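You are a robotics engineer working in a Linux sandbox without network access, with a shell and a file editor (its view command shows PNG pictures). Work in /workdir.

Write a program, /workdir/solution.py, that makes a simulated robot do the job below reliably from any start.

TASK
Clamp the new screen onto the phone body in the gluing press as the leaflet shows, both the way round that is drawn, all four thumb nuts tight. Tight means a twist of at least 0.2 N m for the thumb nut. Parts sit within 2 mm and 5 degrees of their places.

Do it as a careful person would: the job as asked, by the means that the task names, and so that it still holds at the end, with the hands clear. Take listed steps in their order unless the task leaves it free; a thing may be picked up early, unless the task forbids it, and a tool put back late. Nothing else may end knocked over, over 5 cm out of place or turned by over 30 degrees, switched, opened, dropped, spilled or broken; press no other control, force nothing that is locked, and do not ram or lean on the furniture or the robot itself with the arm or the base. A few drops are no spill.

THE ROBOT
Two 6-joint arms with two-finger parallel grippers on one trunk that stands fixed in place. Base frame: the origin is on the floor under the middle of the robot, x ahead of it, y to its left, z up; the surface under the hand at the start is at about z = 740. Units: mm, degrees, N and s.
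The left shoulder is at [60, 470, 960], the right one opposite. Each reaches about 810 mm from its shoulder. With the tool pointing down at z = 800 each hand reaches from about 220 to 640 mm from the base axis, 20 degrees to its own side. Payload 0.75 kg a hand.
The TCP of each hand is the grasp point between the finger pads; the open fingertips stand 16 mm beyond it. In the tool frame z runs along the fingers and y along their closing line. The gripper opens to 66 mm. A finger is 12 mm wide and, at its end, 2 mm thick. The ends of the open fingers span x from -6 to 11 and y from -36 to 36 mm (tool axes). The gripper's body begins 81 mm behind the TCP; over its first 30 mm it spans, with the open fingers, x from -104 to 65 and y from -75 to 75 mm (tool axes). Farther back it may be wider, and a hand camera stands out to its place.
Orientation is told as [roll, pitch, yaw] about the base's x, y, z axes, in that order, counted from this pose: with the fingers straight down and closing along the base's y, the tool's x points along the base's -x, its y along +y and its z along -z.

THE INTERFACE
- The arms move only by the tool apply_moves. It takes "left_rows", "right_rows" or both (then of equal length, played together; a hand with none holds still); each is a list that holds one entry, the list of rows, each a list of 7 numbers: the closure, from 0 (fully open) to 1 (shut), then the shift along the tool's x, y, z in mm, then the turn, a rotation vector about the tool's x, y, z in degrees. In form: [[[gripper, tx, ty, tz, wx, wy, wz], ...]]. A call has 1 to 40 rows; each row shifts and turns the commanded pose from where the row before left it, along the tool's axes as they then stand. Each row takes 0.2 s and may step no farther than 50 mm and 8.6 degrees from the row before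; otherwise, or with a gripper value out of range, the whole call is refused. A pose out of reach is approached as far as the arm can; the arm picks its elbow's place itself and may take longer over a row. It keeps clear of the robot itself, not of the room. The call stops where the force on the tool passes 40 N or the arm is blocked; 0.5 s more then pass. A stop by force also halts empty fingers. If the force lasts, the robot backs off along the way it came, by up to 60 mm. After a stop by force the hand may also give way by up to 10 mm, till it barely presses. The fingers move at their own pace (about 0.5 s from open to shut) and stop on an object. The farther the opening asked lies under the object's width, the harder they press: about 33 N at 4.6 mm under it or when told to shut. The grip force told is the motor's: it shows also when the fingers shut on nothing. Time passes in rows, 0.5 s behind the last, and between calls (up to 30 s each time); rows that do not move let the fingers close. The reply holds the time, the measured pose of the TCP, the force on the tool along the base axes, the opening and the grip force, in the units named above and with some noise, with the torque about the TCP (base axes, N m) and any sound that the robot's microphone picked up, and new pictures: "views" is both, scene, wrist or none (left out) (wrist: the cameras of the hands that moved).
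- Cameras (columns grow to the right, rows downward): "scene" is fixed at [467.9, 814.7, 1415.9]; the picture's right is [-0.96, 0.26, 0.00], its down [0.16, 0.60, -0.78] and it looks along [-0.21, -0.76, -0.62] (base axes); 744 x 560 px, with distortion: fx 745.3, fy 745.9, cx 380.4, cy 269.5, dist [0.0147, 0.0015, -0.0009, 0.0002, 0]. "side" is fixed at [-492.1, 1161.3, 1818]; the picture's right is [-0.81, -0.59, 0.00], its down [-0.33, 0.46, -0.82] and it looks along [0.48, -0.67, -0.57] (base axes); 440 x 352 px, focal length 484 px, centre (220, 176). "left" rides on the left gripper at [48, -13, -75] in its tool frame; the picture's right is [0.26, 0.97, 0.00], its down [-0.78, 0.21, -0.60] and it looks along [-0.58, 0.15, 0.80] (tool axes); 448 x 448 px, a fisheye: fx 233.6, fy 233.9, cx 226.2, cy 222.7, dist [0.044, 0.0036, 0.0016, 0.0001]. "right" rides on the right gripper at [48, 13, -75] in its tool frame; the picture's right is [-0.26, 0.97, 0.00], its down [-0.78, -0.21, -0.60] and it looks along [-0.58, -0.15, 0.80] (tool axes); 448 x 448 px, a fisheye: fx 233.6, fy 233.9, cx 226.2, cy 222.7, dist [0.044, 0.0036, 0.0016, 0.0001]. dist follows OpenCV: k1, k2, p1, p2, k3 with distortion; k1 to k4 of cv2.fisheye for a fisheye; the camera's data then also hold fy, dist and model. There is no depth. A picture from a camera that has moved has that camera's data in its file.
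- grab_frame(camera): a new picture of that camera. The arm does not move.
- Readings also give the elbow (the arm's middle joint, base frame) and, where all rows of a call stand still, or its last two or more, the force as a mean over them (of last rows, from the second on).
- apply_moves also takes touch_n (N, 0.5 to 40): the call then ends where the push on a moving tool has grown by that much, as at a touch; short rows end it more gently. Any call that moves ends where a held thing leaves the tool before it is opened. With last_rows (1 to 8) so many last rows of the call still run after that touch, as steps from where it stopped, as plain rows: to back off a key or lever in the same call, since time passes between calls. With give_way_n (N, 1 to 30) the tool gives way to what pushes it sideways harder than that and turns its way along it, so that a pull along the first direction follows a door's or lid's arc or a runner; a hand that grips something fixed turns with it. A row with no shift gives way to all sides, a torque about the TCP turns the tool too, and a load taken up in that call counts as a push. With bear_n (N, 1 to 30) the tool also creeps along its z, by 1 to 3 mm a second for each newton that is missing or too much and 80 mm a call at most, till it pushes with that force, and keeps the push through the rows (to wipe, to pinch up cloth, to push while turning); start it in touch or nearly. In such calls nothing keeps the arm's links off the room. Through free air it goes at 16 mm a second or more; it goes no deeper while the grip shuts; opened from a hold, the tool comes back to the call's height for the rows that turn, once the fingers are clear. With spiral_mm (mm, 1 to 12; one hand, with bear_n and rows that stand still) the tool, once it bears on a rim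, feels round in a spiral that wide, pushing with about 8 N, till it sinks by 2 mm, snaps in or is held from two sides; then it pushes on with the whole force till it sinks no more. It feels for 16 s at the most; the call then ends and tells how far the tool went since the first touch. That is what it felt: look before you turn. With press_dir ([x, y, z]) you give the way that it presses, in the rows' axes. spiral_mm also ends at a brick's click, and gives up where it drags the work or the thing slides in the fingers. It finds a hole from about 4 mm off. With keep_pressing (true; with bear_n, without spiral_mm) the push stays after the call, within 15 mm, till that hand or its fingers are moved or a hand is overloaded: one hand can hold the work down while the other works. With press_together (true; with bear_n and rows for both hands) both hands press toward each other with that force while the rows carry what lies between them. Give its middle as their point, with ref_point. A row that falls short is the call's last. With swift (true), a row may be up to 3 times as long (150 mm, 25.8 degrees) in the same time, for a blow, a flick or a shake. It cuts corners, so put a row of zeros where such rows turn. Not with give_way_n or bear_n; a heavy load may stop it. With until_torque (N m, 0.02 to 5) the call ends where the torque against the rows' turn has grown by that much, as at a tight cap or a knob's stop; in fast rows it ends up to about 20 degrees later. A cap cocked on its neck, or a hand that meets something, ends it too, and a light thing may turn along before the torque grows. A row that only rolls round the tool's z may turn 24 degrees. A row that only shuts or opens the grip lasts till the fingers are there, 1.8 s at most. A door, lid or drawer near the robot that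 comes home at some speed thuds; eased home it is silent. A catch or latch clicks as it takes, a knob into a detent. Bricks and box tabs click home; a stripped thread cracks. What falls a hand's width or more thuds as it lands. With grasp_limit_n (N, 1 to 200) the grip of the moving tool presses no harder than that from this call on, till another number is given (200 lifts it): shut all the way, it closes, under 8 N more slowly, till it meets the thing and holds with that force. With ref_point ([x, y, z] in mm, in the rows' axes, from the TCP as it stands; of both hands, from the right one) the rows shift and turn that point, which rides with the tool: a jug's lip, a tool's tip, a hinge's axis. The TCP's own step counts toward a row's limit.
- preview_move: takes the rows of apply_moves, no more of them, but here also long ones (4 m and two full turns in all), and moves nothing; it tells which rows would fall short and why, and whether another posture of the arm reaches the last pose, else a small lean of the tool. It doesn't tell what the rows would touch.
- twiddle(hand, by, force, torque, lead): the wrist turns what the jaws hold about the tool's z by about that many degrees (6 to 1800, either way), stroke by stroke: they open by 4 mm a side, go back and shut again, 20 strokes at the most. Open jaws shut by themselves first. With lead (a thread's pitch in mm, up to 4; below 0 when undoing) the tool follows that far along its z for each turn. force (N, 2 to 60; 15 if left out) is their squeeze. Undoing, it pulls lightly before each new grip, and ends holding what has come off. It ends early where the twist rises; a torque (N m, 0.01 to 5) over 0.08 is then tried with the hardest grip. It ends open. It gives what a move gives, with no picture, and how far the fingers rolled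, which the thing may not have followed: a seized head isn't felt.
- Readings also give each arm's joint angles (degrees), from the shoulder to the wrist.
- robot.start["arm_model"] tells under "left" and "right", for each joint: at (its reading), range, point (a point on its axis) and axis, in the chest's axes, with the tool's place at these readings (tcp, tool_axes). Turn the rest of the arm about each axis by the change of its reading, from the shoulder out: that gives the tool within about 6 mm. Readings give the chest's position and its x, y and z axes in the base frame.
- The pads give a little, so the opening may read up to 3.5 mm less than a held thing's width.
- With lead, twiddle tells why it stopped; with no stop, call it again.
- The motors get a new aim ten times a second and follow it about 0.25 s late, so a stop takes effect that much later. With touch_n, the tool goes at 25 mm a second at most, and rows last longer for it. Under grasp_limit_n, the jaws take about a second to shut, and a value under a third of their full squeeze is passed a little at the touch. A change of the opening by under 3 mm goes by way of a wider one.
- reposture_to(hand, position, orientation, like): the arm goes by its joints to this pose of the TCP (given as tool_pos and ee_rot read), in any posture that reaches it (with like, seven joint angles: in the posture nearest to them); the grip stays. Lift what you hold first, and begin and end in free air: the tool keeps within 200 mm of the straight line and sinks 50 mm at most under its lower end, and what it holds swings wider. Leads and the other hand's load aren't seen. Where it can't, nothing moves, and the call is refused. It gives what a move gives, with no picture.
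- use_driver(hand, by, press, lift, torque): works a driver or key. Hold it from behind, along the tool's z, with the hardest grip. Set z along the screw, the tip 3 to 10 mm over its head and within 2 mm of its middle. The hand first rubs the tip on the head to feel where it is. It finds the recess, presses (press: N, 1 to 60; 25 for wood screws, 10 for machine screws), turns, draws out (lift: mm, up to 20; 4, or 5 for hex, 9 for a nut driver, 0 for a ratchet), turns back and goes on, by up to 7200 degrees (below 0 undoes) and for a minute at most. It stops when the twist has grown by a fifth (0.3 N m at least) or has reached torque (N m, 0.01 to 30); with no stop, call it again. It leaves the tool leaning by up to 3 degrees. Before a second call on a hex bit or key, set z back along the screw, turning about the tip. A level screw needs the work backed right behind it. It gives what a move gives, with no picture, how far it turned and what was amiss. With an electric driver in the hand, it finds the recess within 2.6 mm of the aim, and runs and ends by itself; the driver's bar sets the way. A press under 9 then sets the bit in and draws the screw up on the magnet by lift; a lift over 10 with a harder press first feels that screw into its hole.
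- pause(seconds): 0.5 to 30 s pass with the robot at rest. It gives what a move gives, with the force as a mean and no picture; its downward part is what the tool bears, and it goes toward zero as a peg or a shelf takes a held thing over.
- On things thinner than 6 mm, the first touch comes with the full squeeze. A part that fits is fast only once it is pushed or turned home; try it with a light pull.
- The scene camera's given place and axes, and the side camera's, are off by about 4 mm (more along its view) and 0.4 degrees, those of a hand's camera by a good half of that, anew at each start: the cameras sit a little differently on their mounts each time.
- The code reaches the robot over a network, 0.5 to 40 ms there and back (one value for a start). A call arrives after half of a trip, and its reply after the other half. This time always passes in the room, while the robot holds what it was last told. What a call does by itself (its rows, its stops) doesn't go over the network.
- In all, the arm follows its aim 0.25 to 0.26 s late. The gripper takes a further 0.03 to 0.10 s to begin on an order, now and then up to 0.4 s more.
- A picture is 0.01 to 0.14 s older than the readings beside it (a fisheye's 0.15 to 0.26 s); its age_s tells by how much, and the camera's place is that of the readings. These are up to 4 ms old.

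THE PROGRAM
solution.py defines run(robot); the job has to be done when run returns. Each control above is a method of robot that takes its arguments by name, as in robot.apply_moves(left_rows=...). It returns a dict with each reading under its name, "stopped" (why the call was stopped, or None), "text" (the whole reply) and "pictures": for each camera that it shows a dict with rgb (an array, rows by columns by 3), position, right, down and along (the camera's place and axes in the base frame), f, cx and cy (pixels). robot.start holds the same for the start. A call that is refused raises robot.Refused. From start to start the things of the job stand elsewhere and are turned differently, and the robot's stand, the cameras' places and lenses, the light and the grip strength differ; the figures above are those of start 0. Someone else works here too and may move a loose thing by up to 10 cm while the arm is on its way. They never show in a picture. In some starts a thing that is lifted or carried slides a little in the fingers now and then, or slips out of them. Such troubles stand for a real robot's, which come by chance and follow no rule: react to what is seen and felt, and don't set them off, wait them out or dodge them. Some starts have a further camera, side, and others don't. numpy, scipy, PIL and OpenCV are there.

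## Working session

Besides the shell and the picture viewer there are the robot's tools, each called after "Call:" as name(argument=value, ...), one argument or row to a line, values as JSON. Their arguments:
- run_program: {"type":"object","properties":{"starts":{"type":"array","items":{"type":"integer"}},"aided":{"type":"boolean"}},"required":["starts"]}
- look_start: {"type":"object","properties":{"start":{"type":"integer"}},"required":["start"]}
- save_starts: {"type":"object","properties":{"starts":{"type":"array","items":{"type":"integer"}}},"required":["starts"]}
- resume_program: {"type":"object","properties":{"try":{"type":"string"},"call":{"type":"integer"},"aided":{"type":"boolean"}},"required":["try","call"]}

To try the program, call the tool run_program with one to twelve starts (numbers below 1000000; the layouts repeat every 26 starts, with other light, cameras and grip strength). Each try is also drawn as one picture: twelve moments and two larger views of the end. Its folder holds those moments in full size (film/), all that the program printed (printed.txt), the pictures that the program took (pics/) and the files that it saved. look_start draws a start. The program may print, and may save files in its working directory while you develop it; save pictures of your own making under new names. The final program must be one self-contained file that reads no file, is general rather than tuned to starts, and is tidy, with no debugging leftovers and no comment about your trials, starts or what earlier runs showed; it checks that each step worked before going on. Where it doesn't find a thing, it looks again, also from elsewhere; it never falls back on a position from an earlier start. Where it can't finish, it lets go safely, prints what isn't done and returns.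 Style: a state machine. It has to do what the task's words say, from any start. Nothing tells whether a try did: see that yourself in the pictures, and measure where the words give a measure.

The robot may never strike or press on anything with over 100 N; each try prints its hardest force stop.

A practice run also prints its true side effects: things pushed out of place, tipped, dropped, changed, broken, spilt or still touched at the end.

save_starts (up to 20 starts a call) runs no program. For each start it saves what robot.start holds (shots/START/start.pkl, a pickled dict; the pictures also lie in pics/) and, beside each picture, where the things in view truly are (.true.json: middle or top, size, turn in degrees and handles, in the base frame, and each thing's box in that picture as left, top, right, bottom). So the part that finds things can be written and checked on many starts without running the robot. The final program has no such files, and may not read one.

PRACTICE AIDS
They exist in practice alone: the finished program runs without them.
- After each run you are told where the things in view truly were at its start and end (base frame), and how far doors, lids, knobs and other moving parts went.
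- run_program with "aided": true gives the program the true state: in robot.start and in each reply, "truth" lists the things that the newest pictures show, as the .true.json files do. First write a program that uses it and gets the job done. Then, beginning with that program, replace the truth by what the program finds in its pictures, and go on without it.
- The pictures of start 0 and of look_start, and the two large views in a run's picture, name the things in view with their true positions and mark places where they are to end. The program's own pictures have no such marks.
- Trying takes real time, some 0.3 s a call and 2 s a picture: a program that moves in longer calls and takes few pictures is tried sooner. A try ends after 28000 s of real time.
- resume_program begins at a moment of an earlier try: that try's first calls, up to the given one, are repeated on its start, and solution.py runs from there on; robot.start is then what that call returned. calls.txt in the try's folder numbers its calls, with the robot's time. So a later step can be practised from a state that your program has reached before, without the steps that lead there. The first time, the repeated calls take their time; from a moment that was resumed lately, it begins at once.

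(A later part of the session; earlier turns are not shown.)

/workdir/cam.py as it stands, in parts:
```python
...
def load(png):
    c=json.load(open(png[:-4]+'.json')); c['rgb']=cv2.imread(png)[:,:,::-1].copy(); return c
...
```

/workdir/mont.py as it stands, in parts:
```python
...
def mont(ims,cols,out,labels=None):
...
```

View /workdir/v/a.png

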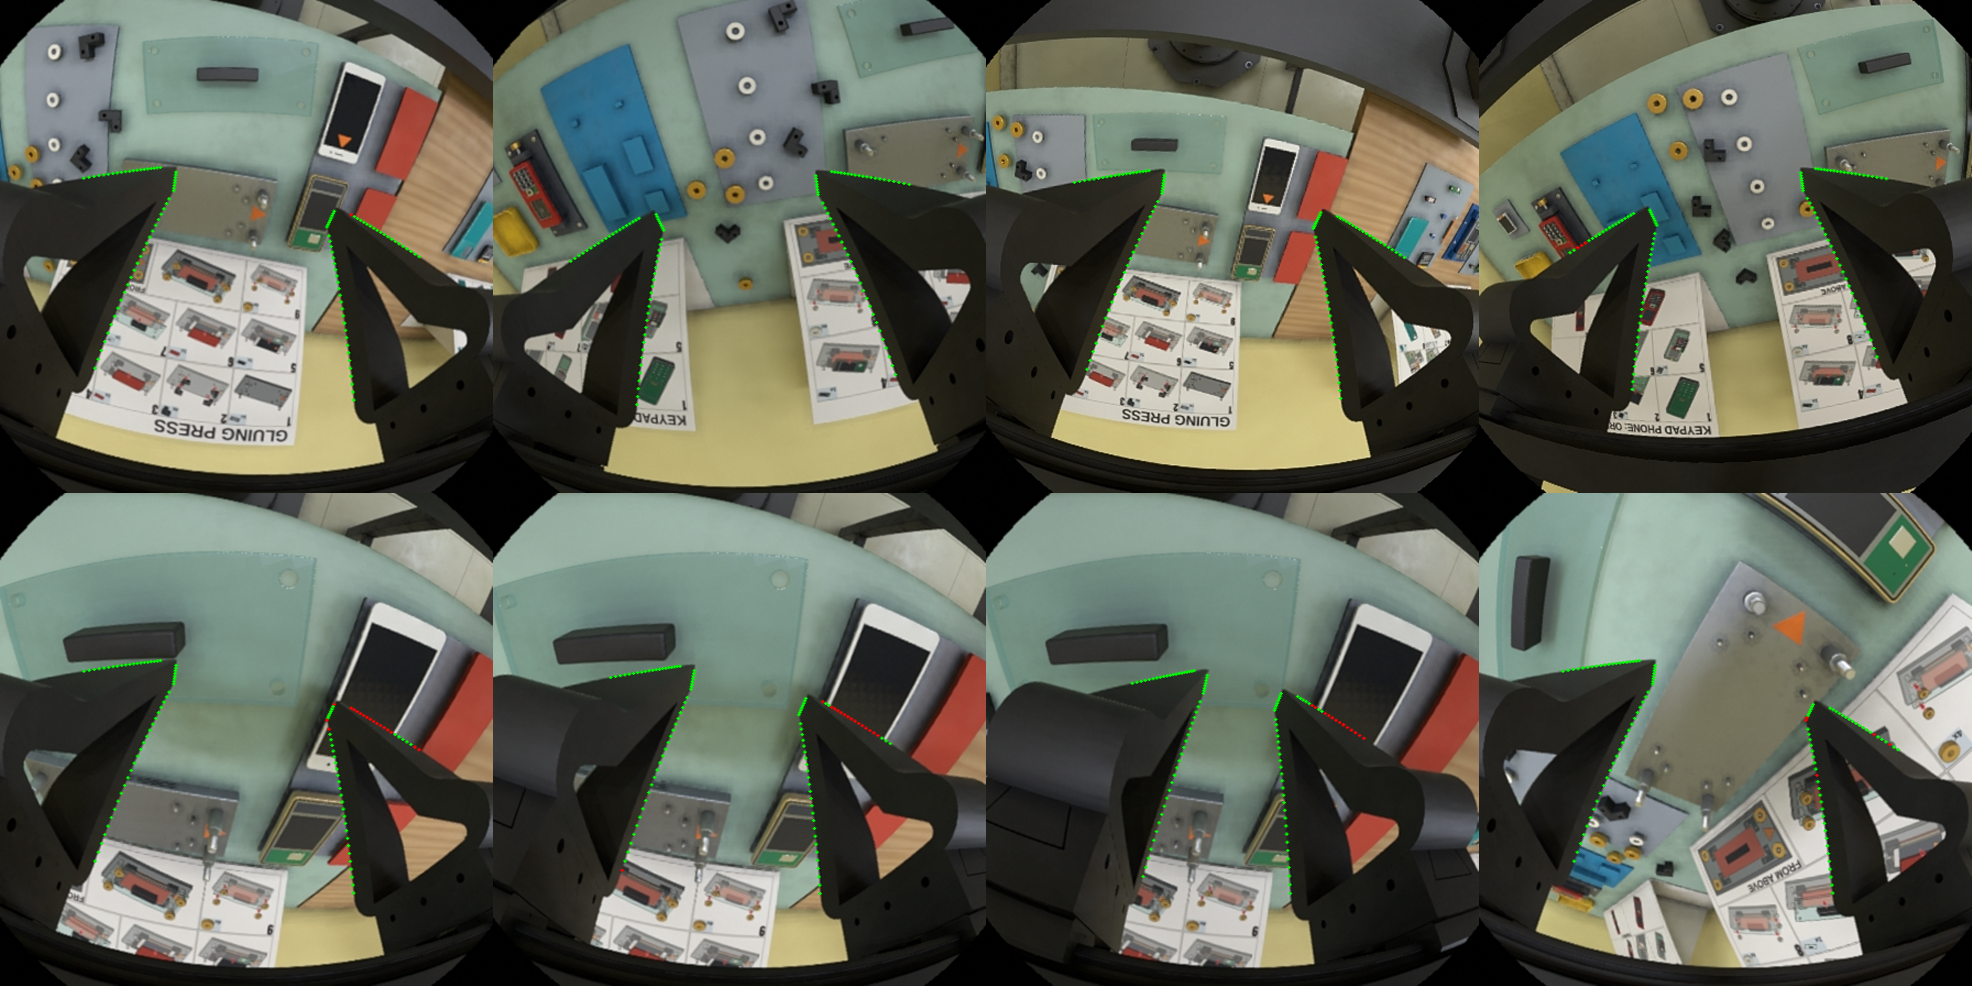

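```bash
cd /workdir; ls; ls lib runs; cat lib/kin.py; cat lib/vis0.py
```

```text
cam.py
exp.py
fit5.pkl
fit6.pkl
lib
mont.py
pics
runs
shots
solution.py
start0
t1.py
t2.py
t3.py
t4.py
t5.py
t6.py
t7.py
t8.py
t9.py
v
z.py
lib:
kin.py
vis0.py

runs:
003_start0
004_start0
004_start1
005_start0
005_start13
005_start3
005_start8
import numpy as np, pickle, cv2, time
from scipy.spatial.transform import Rotation as Rot
R0=np.diag([-1.,1,-1])
def rot_of(rpy): return Rot.from_euler('xyz',rpy,degrees=True).as_matrix()@R0
def rx(a): c,s=np.cos(a),np.sin(a); return np.array([[1,0,0],[0,c,-s],[0,s,c]])
def ry(a): c,s=np.cos(a),np.sin(a); return np.array([[c,0,s],[0,1,0],[-s,0,c]])
def rz(a): c,s=np.cos(a),np.sin(a); return np.array([[c,-s,0],[s,c,0],[0,0,1]])
SH={'left':np.array([60.,470,960]),'right':np.array([60.,-470,960])}
def fk(h,q,full=False):
    R1=rz(q[0]);R2=R1@ry(q[1]);e=SH[h]+R2@[59.55,0,300];R3=R2@ry(q[2]);w=e+R3@[0,0,300]
    R4=R3@rz(q[3]);R5=R4@ry(q[4]);R6=R5@rz(q[5]);p=w+R6[:,2]*199.75
    if full:
        ax=[np.array([0,0,1.]),R1[:,1],R1[:,1],R3[:,2],R4[:,1],R5[:,2]];pt=[SH[h],SH[h],e,w,w,w]
        J=np.array([np.r_[np.cross(a,p-o),a] for a,o in zip(ax,pt)]).T
        return p,R6,J
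    return p,R6
def ik(h,p,R,near=None):
    w=np.asarray(p)-R[:,2]*199.75-SH[h];a=np.hypot(59.55,300);off=np.arctan2(59.55,300)
    q0=np.arctan2(w[1],w[0]);r=np.hypot(w[0],w[1]);d=np.hypot(r,w[2])
    el=np.arccos(np.clip((d*d-a*a-9e4)/(600*a),-1,1))
    q1=np.arctan2(r,w[2])-np.arctan2(300*np.sin(el),a+300*np.cos(el))-off;q2=el+off
    M=(rz(q0)@ry(q1+q2)).T@R
    q4=np.arccos(np.clip(M[2,2],-1,1));q3=np.arctan2(M[1,2],M[0,2]);q5=np.arctan2(M[2,1],-M[2,0])
    return np.array([q0,q1,q2,q3,q4,q5])
def qread(h,o):
    q=np.radians(np.array(o[h+'_joint angles'])[[0,1,3,4,5,6]])
    return q*([-1,1,1,-1,1,-1] if h=='left' else 1)
def tool(h,xy,yaw,tilt): return rz(np.radians(yaw))@ry(np.radians(-tilt))@R0
class Arm:
    def __init__(s,robot,h,log):
        s.r=robot;s.h=h;s.log=log
        s.p=np.array(robot.start[h+'_tool_pos'],float);s.R=rot_of(robot.start[h+'_ee_rot']);s.g=0
    def rows(s,p,R,step=35):
        p=np.array(p,float)
        rv=Rot.from_matrix(s.R.T@R).as_rotvec()
        n=int(max(1,np.ceil(np.linalg.norm(p-s.p)/step),np.ceil(np.degrees(np.linalg.norm(rv))/8)))
        rows=[];Rc=s.R.copy()
        for i in range(n):
            rows.append([s.g]+list(Rc.T@((p-s.p)/n))+list(np.degrees(rv/n)))
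            Rc=Rc@Rot.from_rotvec(rv/n).as_matrix()
        s.p=p;s.R=R
        return rows
    def send(s,rows,views='none',tag='',**kw):
        t=time.time()
        o=s.r.apply_moves(**{s.h+'_rows':[[[float(v) for v in r] for r in rows]]},views=views,**kw)
        o=dict(o);o['cmd']=(s.h,s.p.copy(),s.R.copy(),s.g);o['tag']=tag;o['wall']=time.time()-t;s.log.append(o)
        open('moves.txt','a').write(' '.join(map(str,[tag,'cmd',np.round(s.p,1),'got',o[s.h+'_tool_pos'],o[s.h+'_ee_rot'],o['stopped'],o[s.h+'_contact_force'],o[s.h+'_opening'],o[s.h+'_gripper_force'],round(o['wall'],2)]))+'\n')
        if 0: print(tag,'cmd',np.round(s.p,1),'got',o[s.h+'_tool_pos'],o[s.h+'_ee_rot'],o['stopped'],o[s.h+'_contact_force'],o[s.h+'_opening'],o[s.h+'_gripper_force'],round(o['wall'],2))
        return o
    def go(s,p,R,step=35,views='none',hold=2,tag='',**kw):
        return s.send(s.rows(p,R,step)+[[s.g,0,0,0,0,0,0]]*hold,views,tag,**kw)
from kin import *
def pose(R=np.eye(3),p=(0,0,0)):
    T=np.eye(4);T[:3,:3]=R;T[:3,3]=p;return T
def inv(T): return pose(T[:3,:3].T,-T[:3,:3].T@T[:3,3])
def ap(T,P): return np.asarray(P,float)@T[:3,:3].T+T[:3,3]
def expm(x): return pose(cv2.Rodrigues(np.array(x[3:],float))[0],x[:3])
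def logm(T): return np.r_[T[:3,3],Rot.from_matrix(T[:3,:3]).as_rotvec()]
def skew(v): return np.array([[0,-v[2],v[1]],[v[2],0,-v[0]],[-v[1],v[0],0]])
def adj(T):
    R=T[:3,:3];A=np.zeros((6,6));A[:3,:3]=A[3:,3:]=R;A[:3,3:]=skew(T[:3,3])@R;return A
def ortho(R):
    u,_,v=np.linalg.svd(R);return u@v
class View:
    def __init__(s,c):
        s.c=c;s.rgb=c['rgb'];s.T=pose(ortho(np.array([c['right'],c['down'],c['along']]).T),c['position'])
        s.lab=cv2.GaussianBlur(cv2.cvtColor(s.rgb.astype(np.float32)/255,cv2.COLOR_RGB2Lab),(0,0),.6)
        s.ok=np.zeros(s.rgb.shape[:2],np.uint8);cv2.circle(s.ok,(226,223),250,1,-1)
    def proj(s,q):
        c=s.c;d=c['dist']
        r=np.hypot(q[...,0],q[...,1])+1e-9; t=np.arctan2(r,q[...,2]);t2=t*t
        k=t*(1+t2*(d[0]+t2*(d[1]+t2*(d[2]+t2*d[3]))))/r
        return np.stack([c['f']*q[...,0]*k+c['cx'],c['fy']*q[...,1]*k+c['cy']],-1)
    def ray(s,uv):
        c=s.c;d=c['dist'];uv=np.asarray(uv,float)
        x=(uv[...,0]-c['cx'])/c['f'];y=(uv[...,1]-c['cy'])/c['fy'];r=np.hypot(x,y)+1e-9;t=r.copy()
        for _ in range(8): t2=t*t;t=r/(1+t2*(d[0]+t2*(d[1]+t2*(d[2]+t2*d[3]))))
        return np.stack([x/r*np.sin(t),y/r*np.sin(t),np.cos(t)],-1)
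    def at(s,im,uv,mode=cv2.INTER_LINEAR):
        sh=uv.shape[:-1];m=uv.reshape(-1,sh[-1],2).astype(np.float32)
        o=cv2.remap(im,m[...,0],m[...,1],mode);return o.reshape(sh+im.shape[2:])
    def edges(s,X,P,D,W,signed,r,thr=1.0):
        q=ap(X,P);uv=s.proj(q);t=s.proj(q+.05*D@X[:3,:3].T)-uv;t/=np.linalg.norm(t,axis=1)[:,None]+1e-12
        n=np.stack([-t[:,1],t[:,0]],1)
        k=np.arange(-r-1.5,r+1.51,.5)
        g=uv[:,None,None]+n[:,None,None]*k[None,None,:,None]+t[:,None,None]*np.array([-1,0,1.])[None,:,None,None]
        pr=s.at(s.lab,g,cv2.INTER_CUBIC).mean(1);ok=s.at(s.ok,g[:,1],cv2.INTER_NEAREST)>0
        d=(pr[:,4:]-pr[:,:-4])/2*W[:,None];k=k[2:-2]
        sc=np.where(signed[:,None],d.sum(2),np.linalg.norm(d,axis=2))
        pk=(sc[:,1:-1]>=sc[:,2:])&(sc[:,1:-1]>sc[:,:-2])&(sc[:,1:-1]>thr)&ok[:,5:-1]&ok[:,1:-5]
        val=pk*np.sqrt(np.abs(sc[:,1:-1]))*np.exp(-.5*(k[1:-1]/(r*.8))**2)
        i=val.argmax(1);a=np.arange(len(P));good=(val[a,i]>0)&ok[:,len(ok[0])//2];i=i+1
        off=k[i]+.25*(sc[a,i-1]-sc[a,i+1])/np.minimum(sc[a,i-1]-2*sc[a,i]+sc[a,i+1],-1e-6)
        return uv+n*off[:,None],n,good,ok[:,len(ok[0])//2],sc[a,i]
    def jac(s,X,P,n):
        q=ap(X,P);uv=s.proj(q)
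        G=np.stack([((s.proj(q+.01*X[:3,j])-uv)*n).sum(1)*100 for j in range(3)],1)
        return uv,np.c_[G,np.cross(P,G)]
    def fit(s,X0,model,cov,ranges=(8,5,3,2,2),start=None,sigma=1.0):
        X=X0 if start is None else start;I0=np.linalg.inv(cov)
        for r in ranges:
            P,D,W,sg=model(inv(X)[:3,3])
            m,n,good,vis,_=s.edges(X,P,D,W,sg,r)
            for it in range(3):
                uv,J=s.jac(X,P,n);e=((m-uv)*n).sum(1)
                w=good/(1+(e/(r*(.5,.3,.25)[it]))**2)**2/sigma**2
                H=(J.T*w)@J+I0
                X=X@expm(np.linalg.solve(H,J.T@(w*e)-I0@logm(inv(X0)@X)))
        inl=good&(abs(e)<.8)
        return X,dict(H=H-I0,inl=inl,vis=vis,e=e,m=m,n=n,P=P,uv=uv,good=good,frac=inl.sum()/max(1,vis.sum()))
def seg(a,b,step):
    a=np.array(a,float);b=np.array(b,float);l=np.linalg.norm(b-a);n=max(1,int(round(l/step)))
    return a+(b-a)*((np.arange(n)+.5)/n)[:,None],np.tile((b-a)/l,(n,1))
def pack(items):
    return (np.vstack([i[0] for i in items]),np.vstack([i[1] for i in items]),np.vstack([np.tile(i[2],(len(i[0]),1)) for i in items]).astype(float),np.concatenate([np.full(len(i[0]),i[3]) for i in items]))
def poly(V,step,W,sg): return [seg(V[i],V[(i+1)%len(V)],step)+(W,sg) for i in range(len(V))]
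def draw(v,info,sc=2):
    im=cv2.resize(v.rgb[:,:,::-1],None,fx=sc,fy=sc,interpolation=cv2.INTER_CUBIC)
    for uv,a,b in zip(info['uv'],info['inl'],info['vis']):
        if b: cv2.circle(im,tuple(((uv+.5)*sc*16-8).astype(int)),16,(0,255,0) if a else (0,0,255),-1,cv2.LINE_AA,4)
    return im
```

```bash
cd /workdir; cat t9.py; cat t5.py; cat mont.py; cat cam.py; cat z.py; cat exp.py
```

```text
import sys; sys.path.insert(0,'lib')
from vis0 import *
from mont import *
from scipy.optimize import least_squares
np.set_printoptions(precision=2,suppress=True,linewidth=180)
def MOUNT(h):
    s=1 if h=='right' else -1
    return pose(Rot.from_euler('ZYX',[90+s*14.83,0,-36.6],degrees=True).as_matrix(),[47.65,s*12.65,-75])
# lines: far edge (x,y at z=13 and z=-50), tip edge (y,z at x=-2 and x=7), outer edge (x,y at z=10, z=-20)
g0=np.array([-3.5,0,-13,1, 0,14.5,0,14.5, 10,2.5,18,12.])
def model(g,op):
    it=[]
    for s in (1,-1):
        L=[((g[0],g[1],13),(g[2],g[3],-50),2.5),((7,g[6],g[7]),(-2,g[4],g[5]),1.),((g[10],g[11],-20),(g[8],g[9],12),1.5)]
        for (a,b,st),n in zip(L,(25,8,20)):
            a=np.array([a[0],s*(op/2+a[1]),a[2]]);b=np.array([b[0],s*(op/2+b[1]),b[2]])
            P=a+(b-a)*((np.arange(n)+.5)/n)[:,None];D=np.tile((b-a)/np.linalg.norm(b-a),(n,1))
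            it.append((P,D*s,(1,0,0),True))
    return pack(it)
groups=[]
for st in range(40):
  s=pickle.load(open(f'shots/{st}/start.pkl','rb'))
  for h in ('left','right'): groups.append((h,[(View(s['pictures'][h]),66)]))
for st in (0,3,8,13):
  L=pickle.load(open(f'runs/005_start{st}/log.pkl','rb'))
  groups.append(('left',[(View(L[i]['pictures']['left']),op) for i,op in ((2,66),(3,L[3]['left_opening']),(4,L[4]['left_opening']),(12,66))]))
cov=np.diag([1.5,1.5,1.5,.004,.004,.004])**2
g=g0.copy();Xs=[inv(MOUNT(h)) for h,_ in groups]
sig=np.array([1.5]*3+[.004]*3)
for it,r in enumerate((12,8,5,3,2,2)):
    A=np.eye(12)*.01;b=(g0-g)*.01;keep=[];E=[]
    for k,(h,vs) in enumerate(groups):
        Jg=[];Jx=[];ee=[];ww=[]
        for v,op in vs:
            P,D,W,sg=model(g,op);m,n,good,vis,sc=v.edges(Xs[k],P,D,W,sg,r,2.5)
            uv,J=v.jac(Xs[k],P,n);e=((m-uv)*n).sum(1)
            Jg.append(np.stack([((v.proj(ap(Xs[k],model(g+.01*np.eye(12)[j],op)[0]))-uv)*n).sum(1)*100 for j in range(12)],1))
            Jx.append(J@adj(inv(Xs[k])));ee.append(e);ww.append(good/(1+(e/r*2)**2)**2)
        Jg,Jx,e,w=np.vstack(Jg),np.vstack(Jx),np.concatenate(ee),np.concatenate(ww);E.append(e[w>0])
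        x0=logm(Xs[k]@MOUNT(h));Hx=np.linalg.inv((Jx.T*w)@Jx+np.diag(1/sig**2));bx=Jx.T@(w*e)-x0/sig**2;C=(Jg.T*w)@Jx
        A+=(Jg.T*w)@Jg-C@Hx@C.T;b+=Jg.T@(w*e)-C@Hx@bx;keep.append((Hx,bx,C))
    dg=np.linalg.solve(A,b);g+=dg
    for k,(Hx,bx,C) in enumerate(keep): Xs[k]=expm(Hx@(bx-C.T@dg))@Xs[k]
    print(g,np.median(abs(np.concatenate(E))),np.mean([len(e) for e in E]))
D=np.array([np.r_[inv(X)[:3,3]-MOUNT(h)[:3,3],np.degrees(logm(X@MOUNT(h))[3:])] for X,(h,_) in zip(Xs,groups)])
print(D[:80:2].mean(0),D[1:80:2].mean(0),D.std(0));print(D[[0,80,6,81,16,82,26,83]])
print(np.sqrt(np.diag(keep[0][0]))*[1,1,1,57,57,57])
ims=[]
for k in (0,1,2,3,80):
  for v,op in groups[k][1]:
    X,info=v.fit(Xs[k],lambda e:model(g,op),cov*1e-6,ranges=(2,));ims.append(draw(v,info,1.1))
mont(ims,4,'v/a.png')
import sys; sys.path.insert(0,'lib')
from vis0 import *
from mont import *
np.set_printoptions(precision=2,suppress=True,linewidth=180)
def base(eye):
    return pack(poly([(-110,-55,12),(110,-55,12),(110,55,12),(-110,55,12)],3,(.6,1.5,1.),False)+poly([(-106,0,12),(-84,-13,12),(-84,13,12)],1.5,(0,.3,.3),False))
def coarse(v,X0):
    best=[]
    P,D,W,sg=base(0)
    gx=cv2.Sobel(v.lab*[.6,1.5,1.],cv2.CV_64F,1,0)/8;gy=cv2.Sobel(v.lab*[.6,1.5,1.],cv2.CV_64F,0,1)/8
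    G=cv2.GaussianBlur(np.minimum(np.sqrt((gx**2+gy**2).sum(2)),3).astype(np.float32),(0,0),1.5)*v.ok
    for a in np.radians(np.arange(-5,6,1.)):
      for z in (-12,-8,-4,0,4,8):
        g=np.array([(x,y,z) for x in np.arange(-20,21,2) for y in np.arange(-20,21,2)],float)
        Q=(P@rz(a).T)[None,::3]+g[:,None];s=v.at(G,v.proj(ap(X0,Q))).sum(1);i=s.argmax();best.append((s[i],a,g[i]))
    s,a,g=max(best,key=lambda b:b[0]);return X0@pose(rz(a),g)
out={};ims=[]
for st in (0,3,8,13):
  L=pickle.load(open(f'runs/005_start{st}/log.pkl','rb'))
  B=[t for t in L[0]['truth'] if t['name']=='press base'][0]
  TB=pose(rz(np.radians(B['yaw'])),B['centre'][:2]+[740])
  for i in range(8,20):
    o=L[i];v=View(o['pictures']['left'])
    v.ok[cv2.dilate((cv2.GaussianBlur(v.rgb.max(2),(0,0),2)<52).astype(np.uint8),np.ones((7,7)))>0]=0
    X0=inv(v.T)@TB
    X,info=v.fit(X0,base,np.diag([15,15,15,.08,.08,.08])**2,ranges=(8,8,5,5,3,2,2),start=coarse(v,X0))
    Tc=TB@inv(X)
    print(st,i,round(info['frac'],2),info['vis'].sum(),np.round(np.std(info['e'][info['inl']]),2),Tc[:3,3]-v.T[:3,3],np.degrees(Rot.from_matrix(Tc[:3,:3]@v.T[:3,:3].T).as_rotvec()),o['left_joint angles'])
    out[st,i]=(X,info['H'],info['frac'])
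    if st==13: ims.append(draw(v,info,1.2))
pickle.dump(out,open('fit5.pkl','wb'))
mont(ims,4,'v/a.png')
import cv2,numpy as np
def mont(ims,cols,out,labels=None):
    h=max(i.shape[0] for i in ims); w=max(i.shape[1] for i in ims)
    rows=(len(ims)+cols-1)//cols
    M=np.zeros((rows*h,cols*w,3),np.uint8)
    for k,i in enumerate(ims):
        i=i.copy()
        if i.ndim==2: i=cv2.cvtColor(i,cv2.COLOR_GRAY2BGR)
        if labels: cv2.putText(i,str(labels[k]),(4,16),0,0.55,(0,255,255),2)
        M[(k//cols)*h:(k//cols)*h+i.shape[0],(k%cols)*w:(k%cols)*w+i.shape[1]]=i
    cv2.imwrite(out,M)
import numpy as np, cv2, json
def load(png):
    c=json.load(open(png[:-4]+'.json')); c['rgb']=cv2.imread(png)[:,:,::-1].copy(); return c
def axes(c): return np.array([c['right'],c['down'],c['along']],float)
def proj(c,P):
    q=(np.asarray(P,float)-np.array(c['position']))@axes(c).T
    d=c.get('dist',[0]*5); fy=c.get('fy',c['f'])
    if c.get('model')=='fisheye':
        r=np.hypot(q[...,0],q[...,1])+1e-9; t=np.arctan2(r,q[...,2])
        td=t*(1+d[0]*t**2+d[1]*t**4+d[2]*t**6+d[3]*t**8)
        x=q[...,0]/r*td;y=q[...,1]/r*td
    else:
        a=q[...,0]/q[...,2];b=q[...,1]/q[...,2];r2=a*a+b*b
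        k=1+d[0]*r2+d[1]*r2**2+d[4]*r2**3
        x=a*k+2*d[2]*a*b+d[3]*(r2+2*a*a);y=b*k+d[2]*(r2+2*b*b)+2*d[3]*a*b
    return np.stack([c['f']*x+c['cx'],fy*y+c['cy']],-1)
def plane(c,o,u,v,w,h,s):
    U,V=np.meshgrid(np.arange(int(w*s))/s,np.arange(int(h*s))/s)
    P=np.array(o,float)+U[...,None]*np.array(u,float)+V[...,None]*np.array(v,float)
    m=proj(c,P).astype(np.float32)
    return cv2.remap(c['rgb'][:,:,::-1].copy(),m[...,0],m[...,1],cv2.INTER_CUBIC)
import pickle,cv2,numpy as np
from mont import *
def crop(L,i,x,y,r=60,s=5,gam=1):
    im=list(L[i]['pictures'].values())[0]['rgb'][:,:,::-1]
    im=cv2.copyMakeBorder(im,r,r,r,r,0)[y:y+2*r,x:x+2*r]
    im=(255*(im/255.)**gam).astype(np.uint8)
    return cv2.resize(im,None,fx=s,fy=s,interpolation=cv2.INTER_CUBIC)
def T(yaw,tilt,roll=0): return rz(np.radians(yaw))@ry(np.radians(-tilt))@rx(np.radians(roll))@R0
def run(robot):
    log=[]
    L=Arm(robot,'left',log);Rr=Arm(robot,'right',log)
    tr=robot.start['truth']
    get=lambda n:[np.array(t['centre']) for t in tr if t['name']==n]
    B=get('press base')[0]
    Rr.go([300,-330,980],R0)
    def view(A,p,R,tag): A.go(p,R,views='wrist',hold=3,tag=tag)
    # fingers over a plain background
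    L.go([300,150,950],R0)
    P=get('pressure plate')[0]
    for g in (0,.3,.55,.8,1):
        L.g=g; view(L,[P[0]-10,P[1]+80,815],R0,'finger')
    L.g=0
    L.go([380,B[1]+30,880],R0)
    for d,yaw,tilt in [((-40,60,60),0,0),((-40,60,50),-45,0),((-60,0,55),-45,10),((-80,20,40),-45,25),((-30,60,90),-70,0),((-20,100,50),-90,0),((-20,70,50),-90,20),((-20,40,50),-90,-10),((-40,70,45),0,20),((0,70,45),0,15),((-50,100,50),30,0),((-60,20,130),-30,10)]:
        view(L,B+d,T(yaw,tilt),'base')
    L.go([380,B[1]+130,900],R0)
    for n in ('phone body','new screen'):
        c=get(n)[0]
        view(L,c+[-10,-10,45],T(0,0),n);view(L,c+[-20,-20,45],T(45,15),n)
    c=get('silicone pad')[0]
    view(L,c+[0,60,45],T(-90,25),'pad');view(L,c+[-60,0,45],T(0,25),'pad')
    L.go([300,330,980],R0)
    for c in sorted(get('corner block'),key=lambda c:c[0])[:2]+sorted(get('thumb nut'),key=lambda c:c[0])[:1]+sorted(get('nylon washer'),key=lambda c:c[0])[1:2]:
        Rr.go(c+[0,0,80],R0)
        view(Rr,c+[0,0,40],T(0,0),'small');view(Rr,c+[10,0,36],T(0,-15),'small');view(Rr,c+[-10,-10,36],T(45,25),'small');view(Rr,c+[0,0,38],T(80,0),'small')
    pickle.dump(log,open('log.pkl','wb'))
```

View /workdir/start0/pics/000_scene.png

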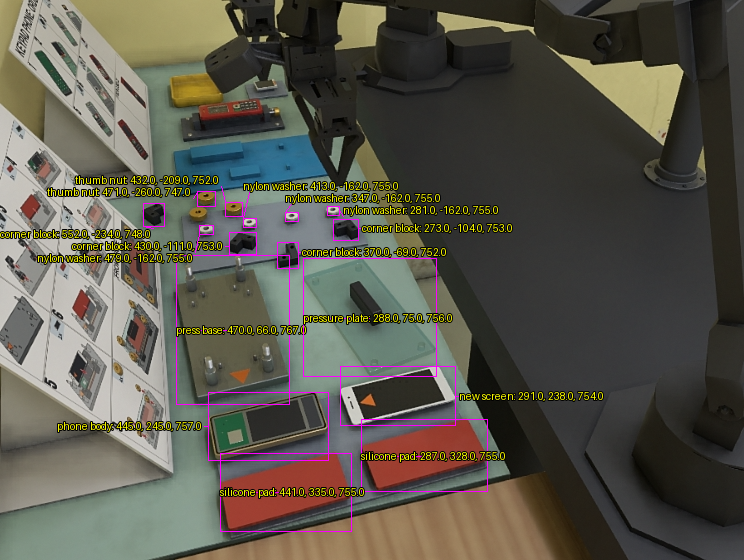

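```bash
cd /workdir; cat > t10.py <<'E'
import pickle,sys
from mont import *
L=pickle.load(open('runs/005_start0/log.pkl','rb'))
idx=[8,9,13,16,21,23,25,26,29,31,39,44]
mont([list(L[i]['pictures'].values())[0]['rgb'][:,:,::-1] for i in idx],4,'v/a.png',idx)
E
python t10.py; python - <<'E'
import json,glob,numpy as np
for a,b in ((0,26),(1,27),(8,34)):
    for s in (a,b):
        T=json.load(open(f'/workdir/shots/{s}/pics/000_scene.true.json')) if glob.glob(f'/workdir/shots/{s}/pics/000_scene.true.json') else None
        if T is None: print(glob.glob(f'/workdir/shots/{s}/pics/*'));break
        T=T if isinstance(T,list) else T.get('things',T)
        print(s,[(t['name'][:7],t['centre'],t['yaw']) for t in T][:16])
E
```

```text
0 [('press b', [470.0, 66.0, 767.0], -87.0), ('corner ', [552.0, -234.0, 748.0], -60.0), ('nylon w', [281.0, -162.0, 755.0], -90.0), ('corner ', [430.0, -111.0, 753.0], -127.0), ('nylon w', [347.0, -162.0, 755.0], -90.0), ('corner ', [273.0, -104.0, 753.0], -167.0), ('nylon w', [413.0, -162.0, 755.0], -90.0), ('corner ', [370.0, -69.0, 752.0], 93.0), ('nylon w', [479.0, -162.0, 755.0], -90.0), ('silicon', [287.0, 328.0, 755.0], 3.0), ('silicon', [441.0, 335.0, 755.0], 3.0), ('phone b', [445.0, 245.0, 757.0], -177.0), ('new scr', [291.0, 238.0, 754.0], -177.0), ('pressur', [288.0, 75.0, 756.0], -78.0), ('thumb n', [471.0, -260.0, 747.0], -70.0), ('thumb n', [432.0, -209.0, 752.0], 49.0)]
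26 [('press b', [470.0, 66.0, 767.0], -87.0), ('corner ', [552.0, -234.0, 748.0], -60.0), ('nylon w', [281.0, -162.0, 755.0], -90.0), ('corner ', [430.0, -111.0, 753.0], -127.0), ('nylon w', [347.0, -162.0, 755.0], -90.0), ('corner ', [273.0, -104.0, 753.0], -167.0), ('nylon w', [413.0, -162.0, 755.0], -90.0), ('corner ', [370.0, -69.0, 752.0], 93.0), ('nylon w', [479.0, -162.0, 755.0], -90.0), ('silicon', [287.0, 328.0, 755.0], 3.0), ('silicon', [441.0, 335.0, 755.0], 3.0), ('phone b', [445.0, 245.0, 757.0], -177.0), ('new scr', [291.0, 238.0, 754.0], -177.0), ('pressur', [288.0, 75.0, 756.0], -78.0), ('thumb n', [471.0, -260.0, 747.0], -70.0), ('thumb n', [432.0, -209.0, 752.0], 49.0)]
1 [('press b', [492.0, 5.0, 767.0], -92.0), ('corner ', [473.0, -303.0, 748.0], -109.0), ('nylon w', [331.0, -212.0, 755.0], -90.0), ('corner ', [546.0, -289.0, 748.0], -149.0), ('nylon w', [397.0, -212.0, 755.0], -90.0), ('corner ', [394.0, -253.0, 753.0], -108.0), ('nylon w', [463.0, -212.0, 755.0], -90.0), ('corner ', [640.0, -278.0, 748.0], 129.0), ('nylon w', [529.0, -212.0, 755.0], -90.0), ('silicon', [357.0, 284.0, 755.0], 0.0), ('silicon', [511.0, 284.0, 755.0], 0.0), ('phone b', [511.0, 194.0, 757.0], 180.0), ('new scr', [357.0, 194.0, 754.0], 180.0), ('pressur', [330.0, 0.0, 756.0], -85.0), ('thumb n', [306.0, -304.0, 747.0], -117.0), ('thumb n', [318.0, -256.0, 752.0], -178.0)]
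27 [('press b', [492.0, 5.0, 767.0], -92.0), ('corner ', [473.0, -303.0, 748.0], -109.0), ('nylon w', [331.0, -212.0, 755.0], -90.0), ('corner ', [546.0, -289.0, 748.0], -149.0), ('nylon w', [397.0, -212.0, 755.0], -90.0), ('corner ', [394.0, -253.0, 753.0], -108.0), ('nylon w', [463.0, -212.0, 755.0], -90.0), ('corner ', [640.0, -278.0, 748.0], 129.0), ('nylon w', [529.0, -212.0, 755.0], -90.0), ('silicon', [357.0, 284.0, 755.0], 0.0), ('silicon', [511.0, 283.0, 755.0], 0.0), ('phone b', [511.0, 193.0, 757.0], 180.0), ('new scr', [357.0, 194.0, 754.0], 180.0), ('pressur', [330.0, 0.0, 756.0], -85.0), ('thumb n', [306.0, -304.0, 747.0], -117.0), ('thumb n', [318.0, -256.0, 752.0], -178.0)]
8 [('press b', [438.0, 117.0, 767.0], 92.0), ('corner ', [367.0, -162.0, 753.0], -70.0), ('nylon w', [285.0, -101.0, 755.0], -93.0), ('corner ', [619.0, -144.0, 748.0], 142.0), ('nylon w', [351.0, -104.0, 755.0], -93.0), ('corner ', [391.0, -64.0, 753.0], -167.0), ('nylon w', [416.0, -107.0, 755.0], -93.0), ('corner ', [496.0, -35.0, 753.0], -33.0), ('nylon w', [482.0, -110.0, 755.0], -93.0), ('silicon', [296.0, 376.0, 755.0], -1.0), ('silicon', [450.0, 373.0, 755.0], -1.0), ('phone b', [449.0, 283.0, 757.0], 179.0), ('new scr', [295.0, 286.0, 754.0], 179.0), ('pressur', [303.0, 120.0, 756.0], -90.0), ('thumb n', [264.0, -204.0, 747.0], 13.0), ('thumb n', [437.0, -69.0, 752.0], -180.0)]
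34 [('press b', [438.0, 117.0, 767.0], 92.0), ('corner ', [367.0, -162.0, 753.0], -70.0), ('nylon w', [285.0, -101.0, 755.0], -93.0), ('corner ', [619.0, -144.0, 748.0], 142.0), ('nylon w', [351.0, -104.0, 755.0], -93.0), ('corner ', [391.0, -64.0, 753.0], -167.0), ('nylon w', [416.0, -107.0, 755.0], -93.0), ('corner ', [496.0, -35.0, 753.0], -33.0), ('nylon w', [482.0, -110.0, 755.0], -93.0), ('silicon', [296.0, 376.0, 755.0], -1.0), ('silicon', [450.0, 373.0, 755.0], -1.0), ('phone b', [449.0, 283.0, 757.0], 179.0), ('new scr', [295.0, 286.0, 754.0], 179.0), ('pressur', [303.0, 120.0, 756.0], -90.0), ('thumb n', [264.0, -204.0, 747.0], 13.0), ('thumb n', [437.0, -69.0, 752.0], -180.0)]
```

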